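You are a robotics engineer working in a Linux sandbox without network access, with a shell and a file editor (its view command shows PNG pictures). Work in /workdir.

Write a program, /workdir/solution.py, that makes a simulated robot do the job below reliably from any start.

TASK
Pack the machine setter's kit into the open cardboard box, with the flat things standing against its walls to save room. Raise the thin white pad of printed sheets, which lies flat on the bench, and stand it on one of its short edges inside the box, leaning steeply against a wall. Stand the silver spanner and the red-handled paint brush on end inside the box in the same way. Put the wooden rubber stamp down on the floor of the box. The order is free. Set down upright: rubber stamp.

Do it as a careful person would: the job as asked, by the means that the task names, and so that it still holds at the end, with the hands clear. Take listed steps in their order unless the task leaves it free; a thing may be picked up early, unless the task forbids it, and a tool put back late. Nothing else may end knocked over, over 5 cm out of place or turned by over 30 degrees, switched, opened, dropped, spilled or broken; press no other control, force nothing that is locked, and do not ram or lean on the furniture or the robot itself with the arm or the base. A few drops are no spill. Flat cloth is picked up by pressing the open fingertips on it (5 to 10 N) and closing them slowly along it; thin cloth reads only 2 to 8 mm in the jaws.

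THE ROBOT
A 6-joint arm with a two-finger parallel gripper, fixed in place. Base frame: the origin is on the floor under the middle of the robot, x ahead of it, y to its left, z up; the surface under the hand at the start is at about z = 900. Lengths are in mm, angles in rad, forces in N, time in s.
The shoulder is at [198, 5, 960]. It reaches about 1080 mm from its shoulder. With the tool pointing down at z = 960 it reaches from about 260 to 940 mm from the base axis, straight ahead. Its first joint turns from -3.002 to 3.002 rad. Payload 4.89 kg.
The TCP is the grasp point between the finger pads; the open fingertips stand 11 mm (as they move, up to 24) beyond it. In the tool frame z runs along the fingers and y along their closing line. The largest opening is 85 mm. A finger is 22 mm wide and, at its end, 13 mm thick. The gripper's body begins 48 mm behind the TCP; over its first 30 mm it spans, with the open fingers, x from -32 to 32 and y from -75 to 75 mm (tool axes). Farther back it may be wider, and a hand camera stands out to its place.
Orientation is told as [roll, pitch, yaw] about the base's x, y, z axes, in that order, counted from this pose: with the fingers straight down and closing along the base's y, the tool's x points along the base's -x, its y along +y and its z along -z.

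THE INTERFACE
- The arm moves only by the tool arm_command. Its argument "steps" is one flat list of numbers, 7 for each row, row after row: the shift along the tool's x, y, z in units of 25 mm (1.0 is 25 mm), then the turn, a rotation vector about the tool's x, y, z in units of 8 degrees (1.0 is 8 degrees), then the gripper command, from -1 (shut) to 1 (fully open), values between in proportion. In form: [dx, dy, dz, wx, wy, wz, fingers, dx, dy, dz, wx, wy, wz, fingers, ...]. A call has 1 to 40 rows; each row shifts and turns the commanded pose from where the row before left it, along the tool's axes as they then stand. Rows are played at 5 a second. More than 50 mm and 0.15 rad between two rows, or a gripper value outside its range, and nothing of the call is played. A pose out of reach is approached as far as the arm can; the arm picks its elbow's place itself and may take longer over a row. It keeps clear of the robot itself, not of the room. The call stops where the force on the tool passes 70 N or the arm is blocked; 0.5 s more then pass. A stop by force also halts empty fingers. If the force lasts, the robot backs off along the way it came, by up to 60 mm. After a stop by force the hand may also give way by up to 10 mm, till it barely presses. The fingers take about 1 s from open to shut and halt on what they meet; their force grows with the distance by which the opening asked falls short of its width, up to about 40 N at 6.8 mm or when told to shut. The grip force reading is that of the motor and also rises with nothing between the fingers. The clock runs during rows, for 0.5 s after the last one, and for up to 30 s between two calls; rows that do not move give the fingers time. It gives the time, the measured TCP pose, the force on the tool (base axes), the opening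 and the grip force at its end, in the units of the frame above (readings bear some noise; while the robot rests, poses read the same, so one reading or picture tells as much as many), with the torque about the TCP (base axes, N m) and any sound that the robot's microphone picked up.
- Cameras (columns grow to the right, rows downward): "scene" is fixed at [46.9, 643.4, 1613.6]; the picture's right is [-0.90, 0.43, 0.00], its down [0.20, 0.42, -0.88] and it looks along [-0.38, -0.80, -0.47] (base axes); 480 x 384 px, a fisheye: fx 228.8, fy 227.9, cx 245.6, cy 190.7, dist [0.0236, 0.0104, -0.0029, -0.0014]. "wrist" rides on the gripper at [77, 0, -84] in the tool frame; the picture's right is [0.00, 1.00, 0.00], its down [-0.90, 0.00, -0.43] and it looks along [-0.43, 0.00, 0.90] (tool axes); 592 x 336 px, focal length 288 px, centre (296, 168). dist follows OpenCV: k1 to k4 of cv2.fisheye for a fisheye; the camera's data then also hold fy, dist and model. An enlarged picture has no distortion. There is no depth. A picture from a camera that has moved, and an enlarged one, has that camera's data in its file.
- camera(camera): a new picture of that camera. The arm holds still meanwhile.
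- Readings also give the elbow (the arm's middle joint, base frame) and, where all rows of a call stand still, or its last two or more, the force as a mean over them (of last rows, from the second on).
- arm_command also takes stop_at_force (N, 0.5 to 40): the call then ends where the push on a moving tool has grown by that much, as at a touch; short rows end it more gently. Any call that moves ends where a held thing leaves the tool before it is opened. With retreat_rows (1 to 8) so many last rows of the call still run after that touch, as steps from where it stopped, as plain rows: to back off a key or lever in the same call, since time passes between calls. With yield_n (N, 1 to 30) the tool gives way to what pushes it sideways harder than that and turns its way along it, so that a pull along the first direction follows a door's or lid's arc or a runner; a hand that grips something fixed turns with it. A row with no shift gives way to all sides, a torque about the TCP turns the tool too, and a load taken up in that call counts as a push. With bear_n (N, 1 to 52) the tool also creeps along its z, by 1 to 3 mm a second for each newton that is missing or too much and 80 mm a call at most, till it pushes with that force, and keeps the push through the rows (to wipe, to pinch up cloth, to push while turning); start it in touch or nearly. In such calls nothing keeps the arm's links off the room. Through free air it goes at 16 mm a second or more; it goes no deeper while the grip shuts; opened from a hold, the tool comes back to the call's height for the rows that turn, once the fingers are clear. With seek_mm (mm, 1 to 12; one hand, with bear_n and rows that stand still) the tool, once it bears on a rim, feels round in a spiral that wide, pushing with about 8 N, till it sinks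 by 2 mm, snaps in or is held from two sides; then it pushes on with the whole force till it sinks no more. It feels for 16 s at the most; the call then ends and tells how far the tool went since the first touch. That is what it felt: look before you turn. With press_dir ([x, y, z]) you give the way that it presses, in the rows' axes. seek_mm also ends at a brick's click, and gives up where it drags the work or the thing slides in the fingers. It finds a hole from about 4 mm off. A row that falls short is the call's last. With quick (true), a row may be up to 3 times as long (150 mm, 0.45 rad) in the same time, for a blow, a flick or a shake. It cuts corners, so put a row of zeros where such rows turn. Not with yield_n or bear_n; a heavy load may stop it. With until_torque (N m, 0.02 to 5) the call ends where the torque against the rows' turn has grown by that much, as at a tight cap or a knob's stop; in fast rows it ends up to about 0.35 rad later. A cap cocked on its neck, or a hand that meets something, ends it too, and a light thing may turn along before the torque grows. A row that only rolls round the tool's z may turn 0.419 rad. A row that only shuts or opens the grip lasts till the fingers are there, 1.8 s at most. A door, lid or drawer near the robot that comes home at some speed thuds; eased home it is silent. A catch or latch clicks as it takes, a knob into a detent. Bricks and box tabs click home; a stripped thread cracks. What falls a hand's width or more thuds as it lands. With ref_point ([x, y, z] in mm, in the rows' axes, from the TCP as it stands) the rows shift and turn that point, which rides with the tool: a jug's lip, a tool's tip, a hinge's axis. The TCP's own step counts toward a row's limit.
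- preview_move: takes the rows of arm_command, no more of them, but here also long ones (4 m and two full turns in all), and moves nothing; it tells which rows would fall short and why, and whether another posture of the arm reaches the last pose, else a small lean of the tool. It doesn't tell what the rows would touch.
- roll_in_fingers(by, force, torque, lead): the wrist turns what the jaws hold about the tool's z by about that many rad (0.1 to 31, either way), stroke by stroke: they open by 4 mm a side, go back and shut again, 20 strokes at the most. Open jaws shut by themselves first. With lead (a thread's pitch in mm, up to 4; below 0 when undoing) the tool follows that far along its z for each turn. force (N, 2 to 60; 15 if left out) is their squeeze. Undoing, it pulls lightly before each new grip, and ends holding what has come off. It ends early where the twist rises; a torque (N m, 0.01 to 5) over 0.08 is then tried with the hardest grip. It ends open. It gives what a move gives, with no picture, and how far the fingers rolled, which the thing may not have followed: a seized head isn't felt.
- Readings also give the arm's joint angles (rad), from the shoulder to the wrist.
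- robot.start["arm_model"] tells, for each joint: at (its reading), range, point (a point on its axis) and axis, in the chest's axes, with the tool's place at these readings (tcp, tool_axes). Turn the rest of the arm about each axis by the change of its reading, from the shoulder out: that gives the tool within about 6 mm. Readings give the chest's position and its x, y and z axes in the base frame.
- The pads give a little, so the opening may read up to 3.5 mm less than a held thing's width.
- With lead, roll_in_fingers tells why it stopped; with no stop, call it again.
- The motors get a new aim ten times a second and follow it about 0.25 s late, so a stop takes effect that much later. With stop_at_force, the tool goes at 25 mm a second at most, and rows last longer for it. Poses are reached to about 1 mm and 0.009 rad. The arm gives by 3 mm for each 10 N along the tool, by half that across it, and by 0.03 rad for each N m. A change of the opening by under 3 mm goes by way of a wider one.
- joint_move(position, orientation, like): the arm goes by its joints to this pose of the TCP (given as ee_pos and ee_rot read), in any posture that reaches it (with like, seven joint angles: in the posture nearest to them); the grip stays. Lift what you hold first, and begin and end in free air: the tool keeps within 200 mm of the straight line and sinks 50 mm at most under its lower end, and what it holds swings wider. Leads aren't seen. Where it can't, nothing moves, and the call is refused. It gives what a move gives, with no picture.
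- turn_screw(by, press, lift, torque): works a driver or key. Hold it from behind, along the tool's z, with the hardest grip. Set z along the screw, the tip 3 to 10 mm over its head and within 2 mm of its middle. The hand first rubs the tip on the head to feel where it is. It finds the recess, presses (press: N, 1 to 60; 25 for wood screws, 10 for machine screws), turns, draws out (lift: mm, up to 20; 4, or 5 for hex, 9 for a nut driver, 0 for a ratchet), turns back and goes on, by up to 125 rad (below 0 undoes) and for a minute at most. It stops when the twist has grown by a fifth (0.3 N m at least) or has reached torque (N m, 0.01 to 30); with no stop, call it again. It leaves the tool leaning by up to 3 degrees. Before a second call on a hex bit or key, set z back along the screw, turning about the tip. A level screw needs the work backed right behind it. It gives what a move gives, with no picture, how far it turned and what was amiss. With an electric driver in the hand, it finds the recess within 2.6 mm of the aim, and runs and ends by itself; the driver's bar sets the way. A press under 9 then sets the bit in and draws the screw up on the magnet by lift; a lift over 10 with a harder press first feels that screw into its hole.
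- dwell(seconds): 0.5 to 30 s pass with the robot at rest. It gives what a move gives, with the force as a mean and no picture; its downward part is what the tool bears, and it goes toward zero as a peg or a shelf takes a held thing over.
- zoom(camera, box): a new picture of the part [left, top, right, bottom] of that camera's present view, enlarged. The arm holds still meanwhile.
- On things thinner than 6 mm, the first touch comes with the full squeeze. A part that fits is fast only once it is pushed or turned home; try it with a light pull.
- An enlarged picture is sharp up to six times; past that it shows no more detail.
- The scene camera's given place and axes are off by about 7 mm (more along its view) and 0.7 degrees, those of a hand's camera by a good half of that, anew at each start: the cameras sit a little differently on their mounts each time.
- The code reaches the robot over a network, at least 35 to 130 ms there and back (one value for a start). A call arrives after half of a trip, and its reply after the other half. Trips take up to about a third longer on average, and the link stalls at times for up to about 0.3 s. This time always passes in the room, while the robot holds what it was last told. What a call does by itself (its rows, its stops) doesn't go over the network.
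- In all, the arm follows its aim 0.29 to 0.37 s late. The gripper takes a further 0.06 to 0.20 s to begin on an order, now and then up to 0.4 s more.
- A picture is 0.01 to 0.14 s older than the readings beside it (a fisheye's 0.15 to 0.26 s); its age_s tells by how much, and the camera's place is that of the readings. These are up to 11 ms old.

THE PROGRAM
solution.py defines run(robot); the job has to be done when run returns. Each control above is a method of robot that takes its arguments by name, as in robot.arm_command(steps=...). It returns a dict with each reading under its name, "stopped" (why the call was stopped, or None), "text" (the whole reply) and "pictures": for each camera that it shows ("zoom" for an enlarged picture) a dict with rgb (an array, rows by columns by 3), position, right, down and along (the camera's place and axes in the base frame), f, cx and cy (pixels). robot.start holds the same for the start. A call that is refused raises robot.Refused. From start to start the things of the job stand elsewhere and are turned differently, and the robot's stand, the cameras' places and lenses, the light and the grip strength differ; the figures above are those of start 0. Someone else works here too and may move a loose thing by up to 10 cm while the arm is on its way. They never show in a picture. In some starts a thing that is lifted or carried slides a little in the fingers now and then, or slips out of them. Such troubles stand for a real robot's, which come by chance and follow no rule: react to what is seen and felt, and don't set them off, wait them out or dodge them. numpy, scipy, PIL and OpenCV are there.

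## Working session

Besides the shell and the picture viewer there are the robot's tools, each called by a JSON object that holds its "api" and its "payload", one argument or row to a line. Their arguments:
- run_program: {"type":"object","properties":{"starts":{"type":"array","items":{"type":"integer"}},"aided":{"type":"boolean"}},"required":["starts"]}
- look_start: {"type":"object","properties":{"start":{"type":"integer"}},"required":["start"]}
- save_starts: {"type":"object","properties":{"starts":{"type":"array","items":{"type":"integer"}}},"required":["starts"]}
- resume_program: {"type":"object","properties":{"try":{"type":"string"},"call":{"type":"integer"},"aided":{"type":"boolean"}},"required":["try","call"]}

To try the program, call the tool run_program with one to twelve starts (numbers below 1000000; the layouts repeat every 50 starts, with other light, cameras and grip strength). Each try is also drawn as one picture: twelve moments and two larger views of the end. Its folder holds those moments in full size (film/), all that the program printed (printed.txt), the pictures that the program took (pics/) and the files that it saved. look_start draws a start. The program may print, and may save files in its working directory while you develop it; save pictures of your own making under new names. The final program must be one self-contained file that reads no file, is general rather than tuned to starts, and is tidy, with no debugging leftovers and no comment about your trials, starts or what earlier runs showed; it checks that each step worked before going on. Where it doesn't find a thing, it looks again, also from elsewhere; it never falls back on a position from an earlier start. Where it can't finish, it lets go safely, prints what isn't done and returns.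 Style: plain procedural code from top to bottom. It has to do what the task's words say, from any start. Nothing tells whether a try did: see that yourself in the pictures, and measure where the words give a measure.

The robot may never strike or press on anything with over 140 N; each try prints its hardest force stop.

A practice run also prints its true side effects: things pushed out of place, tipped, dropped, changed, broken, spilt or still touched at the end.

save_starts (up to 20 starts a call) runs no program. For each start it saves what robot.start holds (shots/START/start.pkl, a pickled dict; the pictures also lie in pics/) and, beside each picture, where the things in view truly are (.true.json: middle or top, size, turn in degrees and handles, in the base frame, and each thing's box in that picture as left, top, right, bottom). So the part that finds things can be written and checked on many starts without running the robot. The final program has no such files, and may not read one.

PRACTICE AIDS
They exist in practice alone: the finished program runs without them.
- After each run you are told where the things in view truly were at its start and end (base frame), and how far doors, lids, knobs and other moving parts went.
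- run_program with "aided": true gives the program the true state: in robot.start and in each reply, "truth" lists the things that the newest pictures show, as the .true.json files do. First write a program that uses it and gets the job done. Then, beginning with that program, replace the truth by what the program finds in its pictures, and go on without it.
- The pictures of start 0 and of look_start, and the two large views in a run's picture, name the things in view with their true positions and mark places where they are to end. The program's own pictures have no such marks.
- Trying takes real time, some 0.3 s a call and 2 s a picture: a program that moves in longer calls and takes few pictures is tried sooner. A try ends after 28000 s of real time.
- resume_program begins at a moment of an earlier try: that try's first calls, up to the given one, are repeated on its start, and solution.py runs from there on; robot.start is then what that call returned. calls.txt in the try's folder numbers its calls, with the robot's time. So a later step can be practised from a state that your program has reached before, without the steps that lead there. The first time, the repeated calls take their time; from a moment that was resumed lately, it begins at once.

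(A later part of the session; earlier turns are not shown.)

```bash
cd /workdir/runs && for s in 10 2; do echo == $s; cut -c1-230 015_start$s/log.txt; done
```

```text
== 10
['stopped', 'text', 't', 'ee_pos', 'ee_rot', 'ft_force', 'moment', 'grip_width', 'gripper_force', 'joint angles', 'elbow', "joints allow a turn about the tool's z of", 'chest position', 'chest axes', 'truth', 'pictures']
  40.6 spot box 0.75 [540.7 1.4 1100.0 y0.2] err [-0.3  1.4] 0.2 pic15
  40.6 spot stamp 0.85 [444.3 -474.1 939.0 y60.0] err [ 1.4 -2.3] -0.0 pic15
  40.6 spot spanner 0.75 [494.5 774.1 904.5 y-67.7] err [-1.2 -0. ] -0.7 pic15
  40.6 spot brush 0.86 [657.3 487.6 908.5 y-67.1] err [ 1.  -1.2] -1.1 pic15
  40.6 spot pad 0.82 [440.7 452.6 903.0 y104.4] err [0.6 0.1] -0.6 pic15
  75.6 spot box 0.96 [540.2 1.6 1100.0 y0.2] err [-0.8  1.6] 0.2 pic16
  75.6 move stamp take call34
  80.5 spot stamp 0.89 [446.7 -473.5 939.0 y59.1] err [-0.3 -0.5] -0.9 pic17
  88.1 shut 31.10 34.00
  88.1 held pic18 w=31.1 inhand [-0.1  0.2 21.8] model [ 0.7  0.5 21.8] tilt 1 z [900.0, 978.0]
  89.7 live {'name': 'rubber stamp', 'centre': [446.0, -474.0, 954.0], 'size': [62.0, 32.0, 78.0], 'yaw': -120.0, 'tilt': 1, 'foot_top_z': [915.0, 993.0], 'handles': [[446.0, -474.0, 976.0]]}
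  91.4 live {'name': 'rubber stamp', 'centre': [446.0, -474.0, 1009.0], 'size': [62.0, 32.0, 78.0], 'yaw': -120.0, 'tilt': 1, 'foot_top_z': [970.0, 1049.0], 'handles': [[446.0, -473.0, 1031.0]]}
  91.4 lifted pic19 w=31.1 inhand [-0.2  0.3 22.1] model [ 0.7  0.5 21.8] tilt 1 z [970.0, 1049.0]
  96.2 live {'name': 'rubber stamp', 'centre': [538.0, 2.0, 1170.0], 'size': [62.0, 32.0, 78.0], 'yaw': -179.0, 'tilt': 1, 'foot_top_z': [1131.0, 1209.0], 'handles': [[538.0, 2.0, 1192.0]]}
  96.2 over pic20 w=31.1 inhand [ 0.   0.  21.5] model [ 0.7  0.5 21.8] tilt 1 z [1131.0, 1209.0] call44
  98.8 live {'name': 'rubber stamp', 'centre': [538.0, 2.0, 953.0], 'size': [62.0, 32.0, 78.0], 'yaw': -179.0, 'tilt': 1, 'foot_top_z': [914.0, 992.0], 'handles': [[538.0, 2.0, 975.0]]}
 101.6 call46 STOP stopped in row 11: the force on the tool changed by as much as was asked; the commanded pose now lies on the row's line, as far along as the tool got [] rows 23 p [538.4, 2.5, 966.6]
 101.6 live {'name': 'rubber stamp', 'centre': [539.0, 2.0, 945.0], 'size': [62.0, 32.0, 78.0], 'yaw': -179.0, 'tilt': 1, 'foot_top_z': [906.0, 984.0], 'handles': [[539.0, 2.0, 967.0]]}
 101.6 floor True -0.20 pic21 w=31.1 inhand [ 0.6  0.5 21.6] model [ 0.7  0.5 21.8] tilt 1 z [906.0, 984.0]
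 111.4 spot box 0.98 [541.3 1.1 1100.0 y0.2] err [0.3 1.1] 0.2 pic22
 111.4 move brush take call51
 120.1 spot brush 0.86 [655.5 490.8 908.5 y-66.6] err [-2.7 -1.5] -0.6 pic23
 126.2 call56 STOP stopped in row 8: the force on the tool changed by as much as was asked; the commanded pose now lies on the row's line, as far along as the tool got [] rows 10 p [623.5, 561.1, 922.6]
 126.2 touch 0.08
 130.6 shut 30.70 27.55
 130.6 held pic24 w=30.7 inhand [49.9 -2.9 64.9] model [48.2 -1.4 62.8] tilt 0 z [900.0, 917.0]
 132.2 live {'name': 'paint brush', 'centre': [658.0, 489.0, 915.0], 'size': [220.0, 51.0, 17.0], 'yaw': -65.0, 'tilt': 6, 'foot_top_z': [895.0, 936.0], 'handles': [[630.0, 547.0, 921.0]]}
 133.9 live {'name': 'paint brush', 'centre': [657.0, 490.0, 963.0], 'size': [220.0, 51.0, 17.0], 'yaw': -64.0, 'tilt': 11, 'foot_top_z': [934.0, 993.0], 'handles': [[629.0, 547.0, 975.0]]}
 133.9 lifted pic25 w=30.7 inhand [39.3 -2.9 76. ] model [48.2 -1.4 62.8] tilt 11 z [934.0, 993.0]
 140.1 live {'name': 'paint brush', 'centre': [658.0, 0.0, 1235.0], 'size': [220.0, 51.0, 17.0], 'yaw': -31.0, 'tilt': 94, 'foot_top_z': [1124.0, 1347.0], 'handles': [[655.0, 2.0, 1300.0]]}
 140.1 over pic26 w=30.7 inhand [32.3 -2.5 80.9] model [48.2 -1.4 62.8] tilt 94 z [1124.0, 1347.0] call64
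 143.1 live {'name': 'paint brush', 'centre': [662.0, 0.0, 1018.0], 'size': [220.0, 51.0, 17.0], 'yaw': -44.0, 'tilt': 92, 'foot_top_z': [907.0, 1130.0], 'handles': [[660.0, 3.0, 1083.0]]}
 144.6 call66 STOP stopped in row 5: the force on the tool changed by as much as was asked; the commanded pose now lies on the row's line, as far along as the tool got [] rows 23 p [641.9, 3.2, 1101.0]
 144.6 live {'name': 'paint brush', 'centre': [662.0, 0.0, 1017.0], 'size': [220.0, 51.0, 17.0], 'yaw': -44.0, 'tilt': 92, 'foot_top_z': [906.0, 1128.0], 'handles': [[660.0, 3.0, 1081.0]]}
 144.6 floor True 7.09 pic27 w=30.7 inhand [33.4 -2.7 79.7] model [48.2 -1.4 62.8] tilt 92 z [906.0, 1128.0]
 154.2 MOVED brush [ 662.    0. 1017.] -44.00 -> [570.   1. 959.] -3.00 tilt 153 pic 28
 154.2 MOVED stamp [539.   1. 945.] -179.00 -> [509.   2. 945.] 180.00 tilt 0 pic 28
 154.2 spot box 0.98 [539.2 1.0 1100.0 y0.4] err [-1.8  1. ] 0.4 pic28
 154.2 move spanner shift call72
 162.5 spot spanner 0.74 [496.4 773.3 904.5 y-67.1] err [0.3 1.4] -0.1 pic29
 168.1 call77 STOP stopped in row 9: the force on the tool changed by as much as was asked; the commanded pose now lies on the row's line, as far along as the tool got [] rows 10 p [491.0, 778.2, 924.7]
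 168.1 touch -0.01
 172.5 shut 0.00 12.60
 176.4 MOVED spanner [495. 773. 904.] -67.00 -> [541. 823. 904.] -70.00 tilt 1 pic 30
 176.4 spot spanner 0.79 [539.9 825.8 904.5 y-70.9] err [-3. -0.] -0.9 pic30
 176.4 move spanner shift call82
 178.9 spot spanner 0.76 [541.1 826.4 904.5 y-70.0] err [-3.2  1.3] -0.0 pic31
 184.3 call87 STOP stopped in row 8: the force on the tool changed by as much as was asked; the commanded pose now lies on the row's line, as far along as the tool got [] rows 10 p [541.5, 824.7, 925.0]
 184.3 touch -0.10
 187.7 shut 13.50 12.60
 187.7 held pic32 w=13.5 inhand [-13.    0.9  19.2] model [-9.9 -0.9 20.4] tilt 1 z [898.0, 909.0]
 189.3 live {'name': 'spanner', 'centre': [543.0, 824.0, 918.0], 'size': [174.0, 30.0, 9.0], 'yaw': -72.0, 'tilt': 1, 'foot_top_z': [913.0, 924.0], 'handles': [[542.0, 823.0, 918.0]]}
 191.0 live {'name': 'spanner', 'centre': [543.0, 823.0, 973.0], 'size': [174.0, 30.0, 9.0], 'yaw': -72.0, 'tilt': 1, 'foot_top_z': [968.0, 979.0], 'handles': [[543.0, 823.0, 973.0]]}
 191.0 lifted pic33 w=13.5 inhand [-12.8   0.4  19. ] model [-9.9 -0.9 20.4] tilt 1 z [968.0, 979.0]
 193.7 live {'name': 'spanner', 'centre': [533.0, 685.0, 974.0], 'size': [174.0, 30.0, 9.0], 'yaw': -32.0, 'tilt': 1, 'foot_top_z': [969.0, 979.0], 'handles': [[533.0, 684.0, 974.0]]}
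 195.6 live {'name': 'spanner', 'centre': [534.0, 684.0, 912.0], 'size': [174.0, 30.0, 9.0], 'yaw': -32.0, 'tilt': 1, 'foot_top_z': [907.0, 917.0], 'handles': [[534.0, 683.0, 912.0]]}
 198.3 call96 STOP stopped in row 11: the force on the tool changed by as much as was asked; the commanded pose now lies on the row's line, as far along as the tool got [] rows 15 p [531.5, 684.6, 927.3]
 198.3 live {'name': 'spanner', 'centre': [533.0, 684.0, 904.0], 'size': [174.0, 30.0, 9.0], 'yaw': -32.0, 'tilt': 1, 'foot_top_z': [898.0, 909.0], 'handles': [[533.0, 684.0, 904.0]]}
 199.2 live {'name': 'spanner', 'centre': [533.0, 684.0, 904.0], 'size': [174.0, 30.0, 9.0], 'yaw': -32.0, 'tilt': 1, 'foot_top_z': [899.0, 910.0], 'handles': [[533.0, 684.0, 904.0]]}
 203.2 move spanner take call99
 210.1 MOVED spanner [543. 823. 974.] -72.00 -> [533. 685. 904.] -31.00 tilt 1 pic 34
 210.1 spot spanner 0.72 [532.0 684.9 904.5 y-32.2] err [-0.8 -0.6] -1.2 pic34
 215.2 call104 STOP stopped in row 8: the force on the tool changed by as much as was asked; the commanded pose now lies on the row's line, as far along as the tool got [] rows 10 p [482.4, 716.5, 924.4]
 215.2 touch -0.05
 218.8 shut 12.80 12.60
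 218.8 held pic35 w=12.8 inhand [31.7 -0.6 56.1] model [30.8  0.5 54.7] tilt 1 z [898.0, 909.0]
 220.4 live {'name': 'spanner', 'centre': [533.0, 685.0, 914.0], 'size': [174.0, 30.0, 9.0], 'yaw': -32.0, 'tilt': 5, 'foot_top_z': [903.0, 926.0], 'handles': [[533.0, 684.0, 914.0]]}
 222.1 live {'name': 'spanner', 'centre': [534.0, 684.0, 968.0], 'size': [174.0, 30.0, 9.0], 'yaw': -32.0, 'tilt': 7, 'foot_top_z': [953.0, 982.0], 'handles': [[534.0, 683.0, 967.0]]}
 222.1 lifted pic36 w=12.8 inhand [27.2 -0.7 61. ] model [30.8  0.5 54.7] tilt 7 z [953.0, 982.0]
 232.2 live {'name': 'spanner', 'centre': [489.0, 103.0, 1209.0], 'size': [174.0, 30.0, 9.0], 'yaw': 122.0, 'tilt': 73, 'foot_top_z': [1124.0, 1293.0], 'handles': [[489.0, 103.0, 1208.0]]}
 235.4 live {'name': 'spanner', 'centre': [438.0, 1.0, 1211.0], 'size': [174.0, 30.0, 9.0], 'yaw': 13.0, 'tilt': 89, 'foot_top_z': [1124.0, 1298.0], 'handles': [[438.0, 0.0, 1211.0]]}
 235.4 over pic37 w=12.8 inhand [23.2 -0.7 64. ] model [30.8  0.5 54.7] tilt 89 z [1124.0, 1298.0] call113
 238.4 live {'name': 'spanner', 'centre': [424.0, 0.0, 994.0], 'size': [174.0, 30.0, 9.0], 'yaw': 13.0, 'tilt': 89, 'foot_top_z': [907.0, 1081.0], 'handles': [[424.0, 0.0, 993.0]]}
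 239.8 call115 STOP stopped in row 4: the force on the tool changed by as much as was asked; the commanded pose now lies on the row's line, as far along as the tool got [] rows 23 p [442.7, 0.4, 1057.9]
 239.8 live {'name': 'spanner', 'centre': [424.0, 1.0, 993.0], 'size': [174.0, 30.0, 9.0], 'yaw': 13.0, 'tilt': 89, 'foot_top_z': [906.0, 1080.0], 'handles': [[424.0, 0.0, 992.0]]}
 239.8 floor True 4.05 pic38 w=12.8 inhand [23.  -0.5 63.5] model [30.8  0.5 54.7] tilt 89 z [906.0, 1080.0]
 249.6 MOVED spanner [424.   1. 993.] 13.00 -> [428.  50. 981.] -92.00 tilt 90 pic 39
 249.6 spot box 0.97 [541.6 2.8 1100.0 y-0.7] err [0.6 2.8] -0.7 pic39
 249.6 move pad slide call121
 256.0 spot pad 0.89 [442.3 452.4 903.0 y104.4] err [ 0.1 -1.4] -0.6 pic40
 261.6 call126 STOP stopped in row 8: the force on the tool changed by as much as was asked; the commanded pose now lies on the row's line, as far along as the tool got [] rows 10 p [443.8, 452.2, 921.4]
 261.6 touch 0.10
 270.2 call129 STOP stopped in row 3: the held thing left the tool; the commanded pose is now the measured one [] rows 3 p [406.1, 439.5, 921.5]
 270.2 MOVED pad [441. 452. 903.] 105.00 -> [405. 436. 903.] -180.00 tilt 0 pic 41
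 270.2 setback pad the arm was stopped: stopped in row 3: the held thing left the tool; the commanded pose is now the measured one pic41 w=72.6
 270.2 move pad pinch call130
 276.4 prepinch pic42 w=44.4
 287.0 shut 6.10 6
 287.0 held pic43 w=6.1 inhand [-4.6  1.2 77.7] model [ 0.   0.  73.5] tilt 27 z [900.0, 973.0]
 288.9 live {'name': 'pad of moulding recipe sheets', 'centre': [466.0, 435.0, 976.0], 'size': [148.0, 105.0, 6.0], 'yaw': 179.0, 'tilt': 28, 'foot_top_z': [938.0, 1013.0]}
 288.9 lifted pic44 w=6.1 inhand [-4.9 -0.  77.4] model [ 0.   0.  73.5] tilt 28 z [938.0, 1013.0]
 296.6 live {'name': 'pad of moulding recipe sheets', 'centre': [544.0, 24.0, 1197.0], 'size': [148.0, 105.0, 6.0], 'yaw': -92.0, 'tilt': 70, 'foot_top_z': [1126.0, 1268.0]}
 296.6 over pic45 w=6.1 inhand [-5.  -0.6 78.2] model [ 0.   0.  73.5] tilt 70 z [1126.0, 1268.0] call141
 299.4 live {'name': 'pad of moulding recipe sheets', 'centre': [545.0, 35.0, 980.0], 'size': [148.0, 105.0, 6.0], 'yaw': -92.0, 'tilt': 70, 'foot_top_z': [909.0, 1050.0]}
 301.3 call143 STOP stopped in row 6: the force on the tool changed by as much as was asked; the commanded pose now lies on the row's line, as far along as the tool got [] rows 23 p [539.1, 8.7, 1050.1]
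 301.3 live {'name': 'pad of moulding recipe sheets', 'centre': [544.0, 35.0, 977.0], 'size': [148.0, 105.0, 6.0], 'yaw': -92.0, 'tilt': 70, 'foot_top_z': [906.0, 1048.0]}
 301.3 floor True 4.50 pic46 w=6.1 inhand [-4.4 -0.1 77.7] model [ 0.   0.  73.5] tilt 70 z [906.0, 1048.0]
 313.8 MOVED pad [544.  35. 977.] -92.00 -> [546.  86. 978.] 90.00 tilt 104 pic 47
 313.8 MOVED box [ 543.   -2. 1000.] 0.00 -> [ 544.    4. 1000.] 1.00 tilt 0 pic 47
 313.8 MOVED spanner [428.  49. 981.] -92.00 -> [428.  54. 981.] -91.00 tilt 90 pic 47
 313.8 MOVED brush [570.   1. 959.] -3.00 -> [571.   8. 959.] -3.00 tilt 153 pic 47
 313.8 MOVED stamp [508.   3. 945.] 179.00 -> [509.   8. 945.] -180.00 tilt 0 pic 47
 313.8 spot box 0.98 [539.8 8.0 1100.0 y0.8] err [-1.2  8. ] 0.8 pic47
 313.8 cpu 43.53
== 2
['stopped', 'text', 't', 'ee_pos', 'ee_rot', 'ft_force', 'moment', 'grip_width', 'gripper_force', 'joint angles', 'elbow', "joints allow a turn about the tool's z of", 'chest position', 'chest axes', 'truth', 'pictures']
  41.5 spot box 0.66 [546.9 -61.9 1100.0 y15.1] err [-1.6  1.3] 0.1 pic15
  41.5 spot stamp 0.79 [529.6 -597.2 939.0 y30.8] err [-0.8  1.9] 0.8 pic15
  41.5 spot spanner 0.74 [425.1 727.9 904.5 y60.4] err [ 2.2 -0.1] -1.6 pic15
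  41.5 spot brush 0.84 [632.7 605.7 908.5 y8.8] err [ 2.4 -1.8] -1.2 pic15
  41.5 spot pad 0.83 [433.3 194.4 903.0 y62.3] err [ 0.1 -1.4] 0.3 pic15
  76.9 spot box 0.89 [546.3 -60.5 1100.0 y15.3] err [-1.4 -0.2] 0.3 pic16
  76.9 move stamp take call34
  82.1 spot stamp 0.87 [528.5 -596.4 939.0 y29.1] err [-0.3  0.6] -0.9 pic17
  89.7 shut 31.20 34.00
  89.7 held pic18 w=31.2 inhand [ 0.3 -0.6 21. ] model [ 0.6  0.  21. ] tilt 0 z [900.0, 978.0]
  91.3 live {'name': 'rubber stamp', 'centre': [529.0, -596.0, 954.0], 'size': [62.0, 32.0, 78.0], 'yaw': -150.0, 'tilt': 0, 'foot_top_z': [915.0, 993.0], 'handles': [[529.0, -596.0, 976.0]]}
  93.1 live {'name': 'rubber stamp', 'centre': [528.0, -595.0, 1010.0], 'size': [62.0, 32.0, 78.0], 'yaw': -150.0, 'tilt': 0, 'foot_top_z': [970.0, 1049.0], 'handles': [[528.0, -595.0, 1031.0]]}
  93.1 lifted pic19 w=31.2 inhand [-0.3 -0.4 21.6] model [ 0.6  0.  21. ] tilt 0 z [970.0, 1049.0]
  98.4 live {'name': 'rubber stamp', 'centre': [546.0, -60.0, 1170.0], 'size': [62.0, 32.0, 78.0], 'yaw': -164.0, 'tilt': 0, 'foot_top_z': [1131.0, 1209.0], 'handles': [[546.0, -60.0, 1192.0]]}
  98.4 over pic20 w=31.2 inhand [ 0.6  0.2 21. ] model [ 0.6  0.  21. ] tilt 0 z [1131.0, 1209.0] call44
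 101.0 live {'name': 'rubber stamp', 'centre': [545.0, -60.0, 953.0], 'size': [62.0, 32.0, 78.0], 'yaw': -164.0, 'tilt': 0, 'foot_top_z': [914.0, 992.0], 'handles': [[545.0, -60.0, 975.0]]}
 103.8 call46 STOP stopped in row 11: the force on the tool changed by as much as was asked; the commanded pose now lies on the row's line, as far along as the tool got [] rows 23 p [545.0, -59.6, 966.1]
 103.8 live {'name': 'rubber stamp', 'centre': [545.0, -59.0, 945.0], 'size': [62.0, 32.0, 78.0], 'yaw': -164.0, 'tilt': 0, 'foot_top_z': [906.0, 984.0], 'handles': [[545.0, -60.0, 967.0]]}
 103.8 floor True 0.10 pic21 w=31.2 inhand [ 0.1 -0.6 21.1] model [ 0.6  0.  21. ] tilt 0 z [906.0, 984.0]
 113.4 spot box 0.91 [547.4 -60.0 1100.0 y14.8] err [-2.6 -0.3] -0.2 pic22
 113.4 move brush take call51
 123.8 spot brush 0.86 [630.2 607.2 908.5 y8.4] err [0.3 0.2] -1.6 pic23
 129.4 call57 STOP stopped in row 10: the force on the tool changed by as much as was asked; the commanded pose now lies on the row's line, as far along as the tool got [] rows 10 p [556.4, 595.9, 922.5]
 129.4 touch -0.05
 133.4 shut 30.30 27.55
 133.4 held pic24 w=30.3 inhand [45.7 -0.3 61.7] model [46.3 -0.4 61.4] tilt 0 z [900.0, 917.0]
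 135.0 live {'name': 'paint brush', 'centre': [631.0, 607.0, 923.0], 'size': [220.0, 51.0, 17.0], 'yaw': 9.0, 'tilt': 0, 'foot_top_z': [914.0, 932.0], 'handles': [[567.0, 597.0, 922.0]]}
 136.8 live {'name': 'paint brush', 'centre': [631.0, 607.0, 978.0], 'size': [220.0, 51.0, 17.0], 'yaw': 9.0, 'tilt': 0, 'foot_top_z': [969.0, 987.0], 'handles': [[567.0, 597.0, 978.0]]}
 136.8 lifted pic25 w=30.3 inhand [45.8 -0.3 62.4] model [46.3 -0.4 61.4] tilt 0 z [969.0, 987.0]
 147.1 live {'name': 'paint brush', 'centre': [645.0, -35.0, 1239.0], 'size': [220.0, 51.0, 17.0], 'yaw': -168.0, 'tilt': 81, 'foot_top_z': [1129.0, 1350.0], 'handles': [[655.0, -33.0, 1303.0]]}
 147.1 over pic26 w=29.4 inhand [39.2  0.8 64.8] model [46.3 -0.4 61.4] tilt 81 z [1129.0, 1349.0] call65
 150.7 live {'name': 'paint brush', 'centre': [653.0, -33.0, 1029.0], 'size': [220.0, 51.0, 17.0], 'yaw': -164.0, 'tilt': 82, 'foot_top_z': [919.0, 1139.0], 'handles': [[663.0, -31.0, 1092.0]]}
 154.7 call67 STOP stopped in row 17: the force on the tool changed by as much as was asked; the commanded pose now lies on the row's line, as far along as the tool got [] rows 23 p [643.5, -35.3, 1083.9]
 154.7 live {'name': 'paint brush', 'centre': [652.0, -33.0, 1015.0], 'size': [220.0, 51.0, 17.0], 'yaw': -165.0, 'tilt': 82, 'foot_top_z': [905.0, 1126.0], 'handles': [[662.0, -31.0, 1079.0]]}
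 154.7 floor True -7.79 pic27 w=27.5 inhand [33.8 -0.  60.7] model [46.3 -0.4 61.4] tilt 82 z [905.0, 1126.0]
 164.5 spot box 0.89 [545.1 -61.8 1100.0 y14.3] err [0.1 0.8] -0.7 pic28
 164.5 move spanner take call73
 173.7 spot spanner 0.82 [426.2 725.5 904.5 y60.1] err [ 0.6 -2.2] -1.9 pic29
 179.3 call78 STOP stopped in row 9: the force on the tool changed by as much as was asked; the commanded pose now lies on the row's line, as far along as the tool got [] rows 10 p [397.9, 678.1, 924.7]
 179.3 touch -0.24
 183.1 shut 13.10 12.60
 183.1 held pic30 w=13.1 inhand [33.  -1.5 49.2] model [33.8  0.7 49.2] tilt 1 z [898.0, 909.0]
 184.7 live {'name': 'spanner', 'centre': [424.0, 726.0, 918.0], 'size': [174.0, 30.0, 9.0], 'yaw': 62.0, 'tilt': 1, 'foot_top_z': [912.0, 924.0], 'handles': [[425.0, 726.0, 918.0]]}
 186.9 call83 STOP stopped in row 5: the held thing left the tool; the commanded pose is now the measured one [] rows 5 p [398.2, 677.7, 996.1]
 186.9 live {'name': 'spanner', 'centre': [416.0, 719.0, 904.0], 'size': [174.0, 30.0, 9.0], 'yaw': 71.0, 'tilt': 1, 'foot_top_z': [898.0, 909.0], 'handles': [[417.0, 719.0, 904.0]]}
 186.9 setback spanner the spanner slipped out of the fingers pic31 w=0.0 inhand [-12.9  -4.9 101.6] model [33.8  0.7 49.2] tilt 1 z [898.0, 909.0]
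 190.7 spot spanner 0.73 [418.8 719.1 904.5 y70.4] err [ 1.  -2.6] -0.6 pic32
 190.7 move spanner take call87
 194.8 spot spanner 0.81 [418.4 718.3 904.5 y71.1] err [ 0.1 -2.5] 0.1 pic33
 199.9 call92 STOP stopped in row 7: the force on the tool changed by as much as was asked; the commanded pose now lies on the row's line, as far along as the tool got [] rows 10 p [399.4, 662.2, 924.6]
 199.9 touch 0.23
 203.6 shut 12.30 12.60
 203.6 held pic34 w=12.3 inhand [30.5 -0.6 55.1] model [31.2 -0.3 55. ] tilt 1 z [898.0, 909.0]
 205.2 live {'name': 'spanner', 'centre': [418.0, 718.0, 919.0], 'size': [174.0, 30.0, 9.0], 'yaw': 72.0, 'tilt': 1, 'foot_top_z': [913.0, 924.0], 'handles': [[418.0, 719.0, 919.0]]}
 206.9 live {'name': 'spanner', 'centre': [418.0, 718.0, 974.0], 'size': [174.0, 30.0, 9.0], 'yaw': 72.0, 'tilt': 1, 'foot_top_z': [968.0, 980.0], 'handles': [[418.0, 719.0, 974.0]]}
 206.9 lifted pic35 w=12.3 inhand [30.1 -0.8 55.1] model [31.2 -0.3 55. ] tilt 1 z [968.0, 980.0]
 214.9 live {'name': 'spanner', 'centre': [459.0, -83.0, 1217.0], 'size': [174.0, 30.0, 9.0], 'yaw': 18.0, 'tilt': 77, 'foot_top_z': [1131.0, 1303.0], 'handles': [[459.0, -83.0, 1217.0]]}
 214.9 over pic36 w=12.3 inhand [30.5 -0.6 55.6] model [31.2 -0.3 55. ] tilt 77 z [1131.0, 1303.0] call100
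 217.9 live {'name': 'spanner', 'centre': [445.0, -86.0, 999.0], 'size': [174.0, 30.0, 9.0], 'yaw': 18.0, 'tilt': 77, 'foot_top_z': [913.0, 1085.0], 'handles': [[446.0, -87.0, 999.0]]}
 220.8 call102 STOP stopped in row 11: the force on the tool changed by as much as was asked; the commanded pose now lies on the row's line, as far along as the tool got [] rows 23 p [453.5, -85.4, 1053.8]
 220.8 live {'name': 'spanner', 'centre': [445.0, -86.0, 991.0], 'size': [174.0, 30.0, 9.0], 'yaw': 18.0, 'tilt': 77, 'foot_top_z': [905.0, 1077.0], 'handles': [[446.0, -87.0, 991.0]]}
 220.8 floor True -0.49 pic37 w=12.3 inhand [30.2 -1.6 55.7] model [31.2 -0.3 55. ] tilt 77 z [905.0, 1077.0]
 230.7 spot box 0.89 [547.6 -60.2 1100.0 y14.8] err [-2.7 -0.1] -0.2 pic38
 230.7 move pad slide call108
 236.8 spot pad 0.96 [433.7 195.2 903.0 y62.3] err [ 1.  -1.4] 0.3 pic39
 242.1 call113 STOP stopped in row 8: the force on the tool changed by as much as was asked; the commanded pose now lies on the row's line, as far along as the tool got [] rows 10 p [434.1, 196.0, 921.3]
 242.1 touch -0.05
 249.8 call116 STOP stopped in row 3: the held thing left the tool; the commanded pose is now the measured one [] rows 3 p [357.8, 297.0, 921.7]
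 249.8 MOVED pad [432. 195. 903.] 62.00 -> [356. 298. 903.] 0.00 tilt 0 pic 40
 249.8 setback pad the arm was stopped: stopped in row 3: the held thing left the tool; the commanded pose is now the measured one pic40 w=72.5
 249.8 move pad pinch call117
 257.0 MOVED pad [356. 298. 903.] 0.00 -> [358. 291. 903.] 0.00 tilt 0 pic 41
 257.0 prepinch pic41 w=44.3
 271.2 shut 5.90 6
 271.2 held pic42 w=5.9 inhand [-5.2 -0.4 73. ] model [ 0.   0.  73.5] tilt 28 z [900.0, 975.0]
 273.3 live {'name': 'pad of moulding recipe sheets', 'centre': [417.0, 292.0, 976.0], 'size': [148.0, 105.0, 6.0], 'yaw': 0.0, 'tilt': 28, 'foot_top_z': [939.0, 1014.0]}
 273.3 lifted pic43 w=5.9 inhand [-5.2 -0.6 73.9] model [ 0.   0.  73.5] tilt 28 z [939.0, 1014.0]
 282.9 call127 STOP stopped in row 27: the held thing left the tool; the commanded pose is now the measured one [] rows 34 p [467.0, 127.5, 1368.5]
 282.9 live {'name': 'pad of moulding recipe sheets', 'centre': [606.0, 164.0, 903.0], 'size': [148.0, 105.0, 6.0], 'yaw': 106.0, 'tilt': 0, 'foot_top_z': [900.0, 906.0]}
 282.9 setback pad the pad slipped out of the fingers pic44 w=0.0 inhand [-166.3  -28.1  457.1] model [ 0.   0.  73.5] tilt 0 z [900.0, 906.0]
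 287.0 spot pad 0.91 [606.0 160.8 903.0 y107.2] err [-3.1  0.9] 1.2 pic45
 287.0 setback pad the hand has no room to take the pad pic46 w=0.0
 287.0 cpu 45.72
```

```bash
cd /workdir/runs && for s in 3 4 6 7; do echo == $s; grep -v -e " live " -e "changed by as much" -e "^\[" -e " touch " 015_start$s/log.txt | sed -n '7,200p' | cut -c1-170 | grep -v -e "spot box" -e "held pic"; done
```

```text
== 3
  71.7 move stamp take call34
  76.5 spot stamp 0.87 [67.2 -802.4 939.0 y2.7] err [-0.2 -0.6] 3.7 pic17
  84.4 shut 31.20 34.00
  87.7 lifted pic19 w=31.2 inhand [-1.7  0.3 21.7] model [-2.  -0.3 22.1] tilt 0 z [969.0, 1047.0]
  92.7 over pic20 w=31.2 inhand [-1.9 -0.  21.7] model [-2.  -0.3 22.1] tilt 0 z [1131.0, 1210.0] call44
  98.0 floor True -0.00 pic21 w=31.2 inhand [-1.6 -0.2 22.1] model [-2.  -0.3 22.1] tilt 0 z [906.0, 984.0]
 107.9 move brush take call51
 119.6 spot brush 0.86 [879.8 -89.2 908.5 y-43.2] err [-0.7  0.5] -2.2 pic23
 129.5 shut 30.50 27.55
 132.8 lifted pic25 w=30.5 inhand [49.4  0.2 65. ] model [49.4 -0.4 64.5] tilt 0 z [970.0, 988.0]
 142.9 over pic26 w=30.5 inhand [49.5  0.1 65.8] model [49.4 -0.4 64.5] tilt 76 z [1131.0, 1349.0] call65
 149.1 floor True -0.25 pic27 w=30.5 inhand [49.4  0.1 65.2] model [49.4 -0.4 64.5] tilt 76 z [905.0, 1123.0]
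 159.8 move spanner slide call73
 169.6 spot spanner 0.66 [988.5 198.1 904.5 y-94.3] err [ 0.1 -0.5] 176.7 pic29
 169.6 move spanner slide call75
 171.3 spot spanner 0.69 [986.5 203.9 904.5 y84.1] err [5.8 1.6] -4.9 pic30
 171.3 move spanner slide call77
 178.3 spot spanner 0.65 [990.7 233.7 904.5 y87.8] err [35.7 -2.1] -1.2 pic31
 178.3 move spanner slide call79
 179.9 spot spanner 0.74 [989.7 196.8 904.5 y90.4] err [-1.2 -1.7] 1.4 pic32
 179.9 move spanner slide call81
 186.6 spot spanner 0.70 [986.6 203.1 904.5 y83.8] err [5.1 1.5] -5.2 pic33
 196.8 call89 STOP stopped in row 3: the held thing left the tool; the commanded pose is now the measured one [] rows 3 p [962.9, 140.4, 924.2]
 196.8 MOVED spanner [988. 198. 904.] 89.00 -> [961. 139. 904.] 85.00 tilt 1 pic 34
 196.8 setback spanner the arm was stopped: stopped in row 3: the held thing left the tool; the commanded pose is now the measured one pic34 w=72.4
 196.8 move spanner take call90
 201.5 MOVED spanner [961. 139. 904.] 85.00 -> [968. 146. 904.] 86.00 tilt 1 pic 35
 201.5 spot spanner 0.71 [970.0 149.7 904.5 y82.9] err [ 3.8 -1.7] -3.1 pic35
 201.5 move spanner take call92
 203.2 spot spanner 0.74 [969.6 149.7 904.5 y84.7] err [ 3.8 -1.3] -1.3 pic36
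 212.4 shut 12.90 12.60
 215.8 lifted pic38 w=12.9 inhand [23.7 -1.4 57.1] model [26.9  0.2 59.7] tilt 1 z [967.0, 978.0]
 224.1 over pic39 w=12.9 inhand [24.4 -1.3 57.2] model [26.9  0.2 59.7] tilt 77 z [1131.0, 1303.0] call105
 230.4 floor True -3.72 pic40 w=12.9 inhand [23.7 -1.5 57.7] model [26.9  0.2 59.7] tilt 77 z [905.0, 1077.0]
 238.8 move pad slide call113
 247.1 spot pad 0.96 [572.4 -300.3 903.0 y25.3] err [ 0.3 -0.4] -0.7 pic42
 260.9 call121 STOP stopped in row 3: the held thing left the tool; the commanded pose is now the measured one [] rows 3 p [522.9, -115.0, 923.6]
 260.9 MOVED pad [ 572. -300.  903.] 26.00 -> [ 527. -121.  903.] -45.00 tilt 0 pic 43
 260.9 setback pad the arm was stopped: stopped in row 3: the held thing left the tool; the commanded pose is now the measured one pic43 w=72.3
 260.9 move pad pinch call122
 268.4 MOVED pad [ 527. -121.  903.] -45.00 -> [ 523. -125.  903.] -45.00 tilt 0 pic 44
 268.4 prepinch pic44 w=44.4
 283.1 shut 6.20 6
 285.1 lifted pic46 w=6.2 inhand [-6.3 -0.2 73.5] model [ 0.   0.  73.5] tilt 28 z [938.0, 1014.0]
 295.0 over pic47 w=6.2 inhand [-7.  -0.5 73. ] model [ 0.   0.  73.5] tilt 70 z [1131.0, 1272.0] call133
 300.8 floor True 0.10 pic48 w=6.2 inhand [-7.1 -0.  73.1] model [ 0.   0.  73.5] tilt 70 z [906.0, 1047.0]
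 313.7 MOVED pad [ 488. -537.  977.] 31.00 -> [ 532. -511.  978.] -149.00 tilt 105 pic 49
 313.7 MOVED box [ 450. -531. 1000.] 121.00 -> [ 454. -528. 1000.] 121.00 tilt 0 pic 49
 313.7 MOVED spanner [ 386. -574.  991.] 37.00 -> [ 390. -571.  991.] 37.00 tilt 75 pic 49
 313.7 MOVED brush [ 501. -621. 1014.] 122.00 -> [ 505. -618. 1014.] 121.00 tilt 76 pic 49
 313.7 MOVED stamp [ 452. -535.  945.] -63.00 -> [ 456. -532.  945.] -63.00 tilt 0 pic 49
 313.7 cpu 47.08
== 4
  75.8 move stamp take call34
  81.9 spot stamp 0.88 [494.8 -537.2 939.0 y19.3] err [-3.1  0.8] 2.3 pic17
  89.5 shut 31.30 34.00
  92.8 lifted pic19 w=31.3 inhand [ 3.6  0.3 22.3] model [ 1.1  1.7 22.3] tilt 0 z [970.0, 1048.0]
  98.5 over pic20 w=31.3 inhand [ 4.2  0.5 22.7] model [ 1.1  1.7 22.3] tilt 0 z [1132.0, 1210.0] call44
 104.2 floor True 0.10 pic21 w=31.3 inhand [ 4.1 -0.3 22.4] model [ 1.1  1.7 22.3] tilt 0 z [906.0, 984.0]
 113.7 move brush take call51
 126.6 spot brush 0.84 [648.9 591.2 908.5 y-6.8] err [-4.2  0.7] -0.8 pic23
 135.7 shut 30.70 27.55
 139.0 lifted pic25 w=30.7 inhand [50.9 -0.7 66. ] model [47.6  0.3 62.5] tilt 0 z [969.0, 987.0]
 145.7 over pic26 w=30.7 inhand [50.8 -0.2 65.8] model [47.6  0.3 62.5] tilt 76 z [1128.0, 1346.0] call65
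 150.7 floor True 3.47 pic27 w=30.7 inhand [50.7 -0.3 65.5] model [47.6  0.3 62.5] tilt 76 z [905.0, 1123.0]
 160.3 move spanner take call73
 167.4 spot spanner 0.74 [415.9 672.6 904.5 y92.5] err [-0.3  3.1] -0.5 pic29
 176.4 shut 12.80 12.60
 179.7 lifted pic31 w=12.8 inhand [32.3  0.3 56.3] model [32.2  0.9 55.4] tilt 1 z [967.0, 979.0]
 186.8 over pic32 w=12.8 inhand [32.3  0.2 56.3] model [32.2  0.9 55.4] tilt 77 z [1129.0, 1300.0] call86
 191.9 floor True 0.06 pic33 w=12.8 inhand [32.2 -0.2 56.1] model [32.2  0.9 55.4] tilt 77 z [906.0, 1077.0]
 201.7 MOVED spanner [516. -76. 991.] 85.00 -> [516. -79. 991.] 85.00 tilt 75 pic 34
 201.7 move pad slide call94
 207.3 spot pad 0.94 [508.3 372.1 903.0 y134.8] err [-0.1  1.2] -1.2 pic35
 219.1 call102 STOP stopped in row 3: the held thing left the tool; the commanded pose is now the measured one [] rows 3 p [404.2, 390.8, 921.4]
 219.1 MOVED pad [509. 373. 903.] 136.00 -> [402. 392. 903.] 180.00 tilt 0 pic 36
 219.1 setback pad the arm was stopped: stopped in row 3: the held thing left the tool; the commanded pose is now the measured one pic36 w=72.4
 219.1 move pad pinch call103
 225.4 MOVED pad [402. 392. 903.] 180.00 -> [404. 389. 903.] 178.00 tilt 0 pic 37
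 225.4 prepinch pic37 w=44.4
 235.1 shut 6.40 6
 237.1 lifted pic39 w=6.4 inhand [-1.3  0.1 75.1] model [ 0.   0.  73.5] tilt 28 z [940.0, 1014.0]
 243.7 over pic40 w=6.4 inhand [-1.6  0.3 75.1] model [ 0.   0.  73.5] tilt 70 z [1129.0, 1271.0] call114
 248.9 floor True 1.40 pic41 w=6.4 inhand [-1.3  0.1 74.7] model [ 0.   0.  73.5] tilt 70 z [906.0, 1048.0]
 261.3 MOVED pad [561.  19. 977.] 172.00 -> [610.  13. 978.] -7.00 tilt 107 pic 42
 261.3 cpu 41.61
== 6
  73.1 move stamp take call34
  78.4 spot stamp 0.80 [21.7 -760.8 939.0 y17.0] err [-3.4  0.6] -6.0 pic17
  86.3 shut 0.20 34.00
  90.8 spot stamp 0.69 [40.2 -772.1 939.0 y99.8] err [  9.3 -17. ] 76.8 pic18
  90.8 move stamp take call41
  92.8 call42 STOP stopped in row 5: the arm was blocked (upper arm on something outside); the commanded pose is now the measured one [] rows 16 p [219.0, -866.5, 1076.5]
  92.8 setback stamp the arm was stopped: stopped in row 5: the arm was blocked (upper arm on something outside); the commanded pose is now the measured one pic19 w=62.1
  92.8 move stamp take call43
  96.1 spot stamp 0.87 [24.3 -761.3 939.0 y27.8] err [-1.1 -0.9] 4.8 pic20
  96.1 move stamp take call45
 100.0 spot stamp 0.88 [23.9 -760.8 939.0 y25.6] err [-1.3 -0.3] 2.6 pic21
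 107.5 shut 31.20 34.00
 110.6 lifted pic23 w=31.2 inhand [ 0.7  0.5 21.4] model [-0.4  0.5 21.3] tilt 0 z [970.0, 1048.0]
 115.4 over pic24 w=31.2 inhand [ 0.7 -0.  20.9] model [-0.4  0.5 21.3] tilt 0 z [1132.0, 1210.0] call55
 120.8 floor True 0.10 pic25 w=31.2 inhand [ 0.9 -0.1 21.4] model [-0.4  0.5 21.3] tilt 0 z [906.0, 984.0]
 130.1 move brush take call62
 142.5 spot brush 0.94 [730.2 82.8 908.5 y162.4] err [0.4 1.3] -0.6 pic27
 152.3 shut 50.90 48.58
 155.4 lifted pic29 w=50.9 inhand [17.6  0.2 35.5] model [17.4  0.6 34.8] tilt 0 z [970.0, 987.0]
 162.9 over pic30 w=50.9 inhand [17.8 -0.1 35.4] model [17.4  0.6 34.8] tilt 76 z [1130.0, 1348.0] call76
 168.4 floor True 0.23 pic31 w=50.9 inhand [18.1 -0.6 35.5] model [17.4  0.6 34.8] tilt 76 z [905.0, 1123.0]
 178.3 MOVED brush [ 384. -458. 1014.] -47.00 -> [ 387. -461. 1013.] -48.00 tilt 74 pic 32
 178.3 move spanner slide call84
 188.8 spot spanner 0.70 [984.5 276.5 904.5 y-74.7] err [-3.2  1.5] 178.3 pic33
 188.8 move spanner slide call87
 190.4 spot spanner 0.72 [984.5 278.0 904.5 y108.6] err [-1.7  1. ] 1.6 pic34
 190.4 move spanner slide call89
 192.2 spot spanner 0.74 [984.5 278.2 904.5 y108.6] err [-1.5  1. ] 1.6 pic35
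 199.3 call96 STOP stopped in row 3: the held thing left the tool; the commanded pose is now the measured one [] rows 12 p [984.6, 271.7, 925.1]
 202.2 MOVED spanner [985. 280. 904.] 107.00 -> [977. 275. 904.] 106.00 tilt 1 pic 36
 202.2 spot spanner 0.77 [975.5 275.3 904.5 y105.8] err [0.8 1.4] -0.2 pic36
 202.2 move spanner slide call99
 204.3 spot spanner 0.70 [976.8 271.4 904.5 y-76.2] err [-3.4  1.2] 177.8 pic37
 204.3 move spanner slide call101
 205.8 spot spanner 0.72 [976.9 273.4 904.5 y107.7] err [-1.5  0.6] 1.7 pic38
 205.8 move spanner slide call103
 207.5 spot spanner 0.74 [976.6 273.3 904.5 y107.3] err [-1.6  0.8] 1.3 pic39
 217.6 call111 STOP stopped in row 3: the held thing left the tool; the commanded pose is now the measured one [] rows 3 p [959.1, 208.0, 925.0]
 217.6 MOVED spanner [977. 275. 904.] 106.00 -> [956. 218. 904.] 78.00 tilt 1 pic 40
 217.6 setback spanner the arm was stopped: stopped in row 3: the held thing left the tool; the commanded pose is now the measured one pic40 w=72.2
 217.6 move spanner take call112
 222.2 spot spanner 0.72 [957.5 217.5 904.5 y78.2] err [-0.1 -1.6] 0.2 pic41
 230.8 shut 12.10 12.60
 233.9 lifted pic43 w=12.1 inhand [30.7 -0.4 54.7] model [31.  -0.2 54.6] tilt 1 z [967.0, 978.0]
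 242.3 over pic44 w=12.1 inhand [31.  -0.1 55.2] model [31.  -0.2 54.6] tilt 77 z [1129.0, 1301.0] call125
 247.2 floor True 0.23 pic45 w=12.1 inhand [31.1 -0.3 55.5] model [31.  -0.2 54.6] tilt 77 z [905.0, 1077.0]
 257.4 move pad slide call133
 262.7 spot pad 0.93 [554.0 -112.7 903.0 y89.0] err [-1.7  1. ] -1.0 pic47
 273.8 call141 STOP stopped in row 3: the held thing left the tool; the commanded pose is now the measured one [] rows 3 p [497.8, -76.7, 921.9]
 273.8 MOVED pad [ 555. -111.  903.] 90.00 -> [499. -74. 903.] 134.00 tilt 0 pic 48
 273.8 setback pad the arm was stopped: stopped in row 3: the held thing left the tool; the commanded pose is now the measured one pic48 w=71.0
 273.8 move pad pinch call142
 280.1 MOVED pad [499. -74. 903.] 134.00 -> [497. -84. 903.] 130.00 tilt 0 pic 49
 280.1 prepinch pic49 w=44.3
 294.3 shut 6.60 6
 296.2 lifted pic51 w=6.0 inhand [-6.8 -0.5 79.1] model [ 0.   0.  73.5] tilt 28 z [935.0, 1015.0]
 304.4 over pic52 w=6.0 inhand [-6.9  0.3 79.2] model [ 0.   0.  73.5] tilt 110 z [1123.0, 1270.0] call153
 308.3 floor True 7.50 pic53 w=6.0 inhand [-6.7 -0.5 79.1] model [ 0.   0.  73.5] tilt 110 z [906.0, 1053.0]
 320.7 MOVED pad [ 300. -413.  979.] 52.00 -> [ 267. -449.  978.] -136.00 tilt 75 pic 54
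 320.7 MOVED box [ 320. -382. 1000.] 132.00 -> [ 316. -385. 1000.] 133.00 tilt 0 pic 54
 320.7 MOVED spanner [ 248. -308.  991.] -45.00 -> [ 243. -311.  991.] -45.00 tilt 76 pic 54
 320.7 MOVED brush [ 387. -461. 1013.] -48.00 -> [ 383. -463. 1013.] -47.00 tilt 74 pic 54
 320.7 MOVED stamp [ 322. -387.  945.] -50.00 -> [ 318. -390.  945.] -50.00 tilt 0 pic 54
 320.7 cpu 51.46
== 7
  74.2 move stamp take call34
  80.3 spot stamp 0.84 [58.6 -810.3 939.0 y22.2] err [-2.3  0.9] -6.8 pic17
  88.6 shut 0.00 34.00
  93.1 spot stamp 0.85 [58.9 -810.3 939.0 y18.9] err [-1.9  0.8] -10.1 pic18
  93.1 move stamp take call41
  95.5 spot stamp 0.83 [58.3 -810.2 939.0 y18.1] err [-2.5  1.2] -10.9 pic19
 104.2 shut 0.10 34.00
 108.8 spot stamp 0.83 [58.7 -809.7 939.0 y17.0] err [-1.9  1.4] -12.0 pic20
 108.8 move stamp take call48
 111.0 spot stamp 0.83 [58.5 -809.7 939.0 y18.3] err [-2.1  1.5] -10.7 pic21
 119.3 shut 0.00 34.00
 123.8 spot stamp 0.82 [58.3 -809.7 939.0 y18.6] err [-2.2  1.6] -10.4 pic22
 123.8 move stamp take call55
 126.0 spot stamp 0.82 [58.8 -809.5 939.0 y17.3] err [-1.6  1.5] -11.7 pic23
 134.4 shut 0.00 34.00
 138.9 spot stamp 0.82 [58.0 -809.5 939.0 y18.9] err [-2.4  1.8] -10.1 pic24
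 138.9 move stamp take call62
 141.3 spot stamp 0.82 [58.1 -809.5 939.0 y19.7] err [-2.3  1.8] -9.3 pic25
 149.7 shut 0.10 34.00
 154.2 spot stamp 0.81 [58.2 -809.6 939.0 y18.1] err [-2.3  1.7] -10.9 pic26
 154.2 move stamp take call69
 156.5 spot stamp 0.82 [57.7 -809.6 939.0 y19.5] err [-2.7  2. ] -9.5 pic27
 164.9 shut 0.10 34.00
 169.6 spot stamp 0.82 [57.7 -809.5 939.0 y17.8] err [-2.6  2. ] -11.2 pic28
 169.6 move stamp take call76
 172.1 spot stamp 0.81 [57.4 -809.6 939.0 y19.3] err [-2.9  2.1] -9.7 pic29
 180.6 shut 0.10 34.00
 185.1 spot stamp 0.82 [57.7 -809.8 939.0 y19.9] err [-2.8  1.8] -9.1 pic30
 185.1 move stamp take call83
 187.4 spot stamp 0.81 [57.4 -809.4 939.0 y19.7] err [-2.8  2.3] -9.3 pic31
 195.8 shut 0.00 34.00
 200.3 spot stamp 0.81 [57.3 -809.6 939.0 y19.1] err [-3.1  2.1] -9.9 pic32
 200.3 setback stamp the stamp could not be gripped pic33 w=62.0
 200.3 move stamp take call91
 203.1 spot stamp 0.81 [57.6 -809.3 939.0 y19.1] err [-2.6  2.3] -9.9 pic34
 211.2 shut 0.20 34.00
 215.7 spot stamp 0.81 [57.9 -809.3 939.0 y19.0] err [-2.4  2.1] -10.0 pic35
 215.7 move stamp take call98
 218.0 spot stamp 0.81 [57.9 -809.8 939.0 y19.3] err [-2.6  1.7] -9.7 pic36
 226.2 shut 0.00 34.00
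 230.7 spot stamp 0.80 [58.0 -810.0 939.0 y19.4] err [-2.6  1.5] -9.6 pic37
 230.7 move stamp take call105
 233.3 spot stamp 0.80 [57.5 -809.1 939.0 y19.4] err [-2.6  2.4] -9.6 pic38
 241.2 shut 0.00 34.00
 245.8 spot stamp 0.80 [57.7 -809.7 939.0 y20.1] err [-2.7  1.9] -8.9 pic39
 245.8 move stamp take call112
 248.4 MOVED box [ 374. -518. 1000.] -45.00 -> [ 378. -522. 1000.] -45.00 tilt 0 pic 40
 248.4 spot stamp 0.79 [57.7 -809.0 939.0 y20.0] err [-2.4  2.5] -9.0 pic40
 253.3 spot stamp 0.00 None
 258.5 spot stamp 0.86 [59.7 -809.1 939.0 y27.1] err [-0.7  1.4] -1.9 pic42
 258.5 move stamp take call119
 264.6 spot stamp 0.89 [58.7 -810.7 939.0 y28.3] err [-2.3  0.5] -0.7 pic43
 272.3 shut 31.30 34.00
 275.8 lifted pic45 w=31.3 inhand [ 1.2  0.2 21.2] model [-0.   0.  21.2] tilt 0 z [970.0, 1048.0]
 280.6 over pic46 w=31.3 inhand [ 1.1  0.1 21.5] model [-0.   0.  21.2] tilt 0 z [1131.0, 1210.0] call129
 286.2 floor True -0.10 pic47 w=31.3 inhand [ 1.1  0.1 21.1] model [-0.   0.  21.2] tilt 0 z [906.0, 984.0]
 295.6 move brush take call136
 304.6 spot brush 0.86 [680.8 -14.8 908.5 y-134.9] err [-1.4 -0.3] 0.1 pic49
 313.5 shut 31.30 27.55
 316.9 lifted pic51 w=31.3 inhand [48.7  2.8 64.9] model [47.5  3.3 62.8] tilt 0 z [970.0, 987.0]
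 323.6 over pic52 w=31.3 inhand [48.8  2.7 64.6] model [47.5  3.3 62.8] tilt 76 z [1128.0, 1347.0] call149
 329.2 floor True 2.03 pic53 w=31.3 inhand [48.6  2.  65.4] model [47.5  3.3 62.8] tilt 76 z [905.0, 1124.0]
 339.3 MOVED brush [ 446. -591. 1014.] 129.00 -> [ 449. -592. 1013.] 131.00 tilt 76 pic 54
 339.3 move spanner take call157
 346.6 spot spanner 0.78 [947.8 133.3 904.5 y50.4] err [-1.9  1.3] -0.6 pic55
 356.9 shut 12.90 12.60
 360.6 lifted pic57 w=12.9 inhand [31.   0.8 55.7] model [30.1  2.8 54.1] tilt 0 z [969.0, 979.0]
 369.3 over pic58 w=12.9 inhand [31.   0.8 55.9] model [30.1  2.8 54.1] tilt 77 z [1126.0, 1297.0] call170
 374.1 floor True 1.52 pic59 w=12.9 inhand [31.   0.9 56. ] model [30.1  2.8 54.1] tilt 77 z [905.0, 1077.0]
 383.6 move pad slide call178
 389.8 spot pad 0.95 [481.5 -273.0 903.0 y111.8] err [-1.5 -1.1] -0.2 pic61
 401.9 call186 STOP stopped in row 3: the held thing left the tool; the commanded pose is now the measured one [] rows 3 p [422.9, -135.5, 924.6]
 401.9 MOVED pad [ 480. -272.  903.] 112.00 -> [ 423. -140.  903.] 111.00 tilt 0 pic 62
 401.9 setback pad the arm was stopped: stopped in row 3: the held thing left the tool; the commanded pose is now the measured one pic62 w=72.7
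 401.9 move pad pinch call187
 409.4 MOVED pad [ 423. -140.  903.] 111.00 -> [ 417. -144.  903.] 111.00 tilt 0 pic 63
 409.4 prepinch pic63 w=44.7
 424.4 shut 5.90 6
 426.4 lifted pic65 w=5.9 inhand [-8.8 -0.1 70.2] model [ 0.   0.  73.5] tilt 28 z [942.0, 1017.0]
 437.1 over pic66 w=5.9 inhand [-9.5 -0.7 71.1] model [ 0.   0.  73.5] tilt 70 z [1132.0, 1274.0] call198
 443.4 floor True -2.20 pic67 w=5.9 inhand [-9.8  0.4 70.8] model [ 0.   0.  73.5] tilt 70 z [906.0, 1048.0]
 456.4 MOVED pad [ 405. -506.  977.] -137.00 -> [ 439. -473.  977.] 45.00 tilt 108 pic 68
 456.4 cpu 64.10
```

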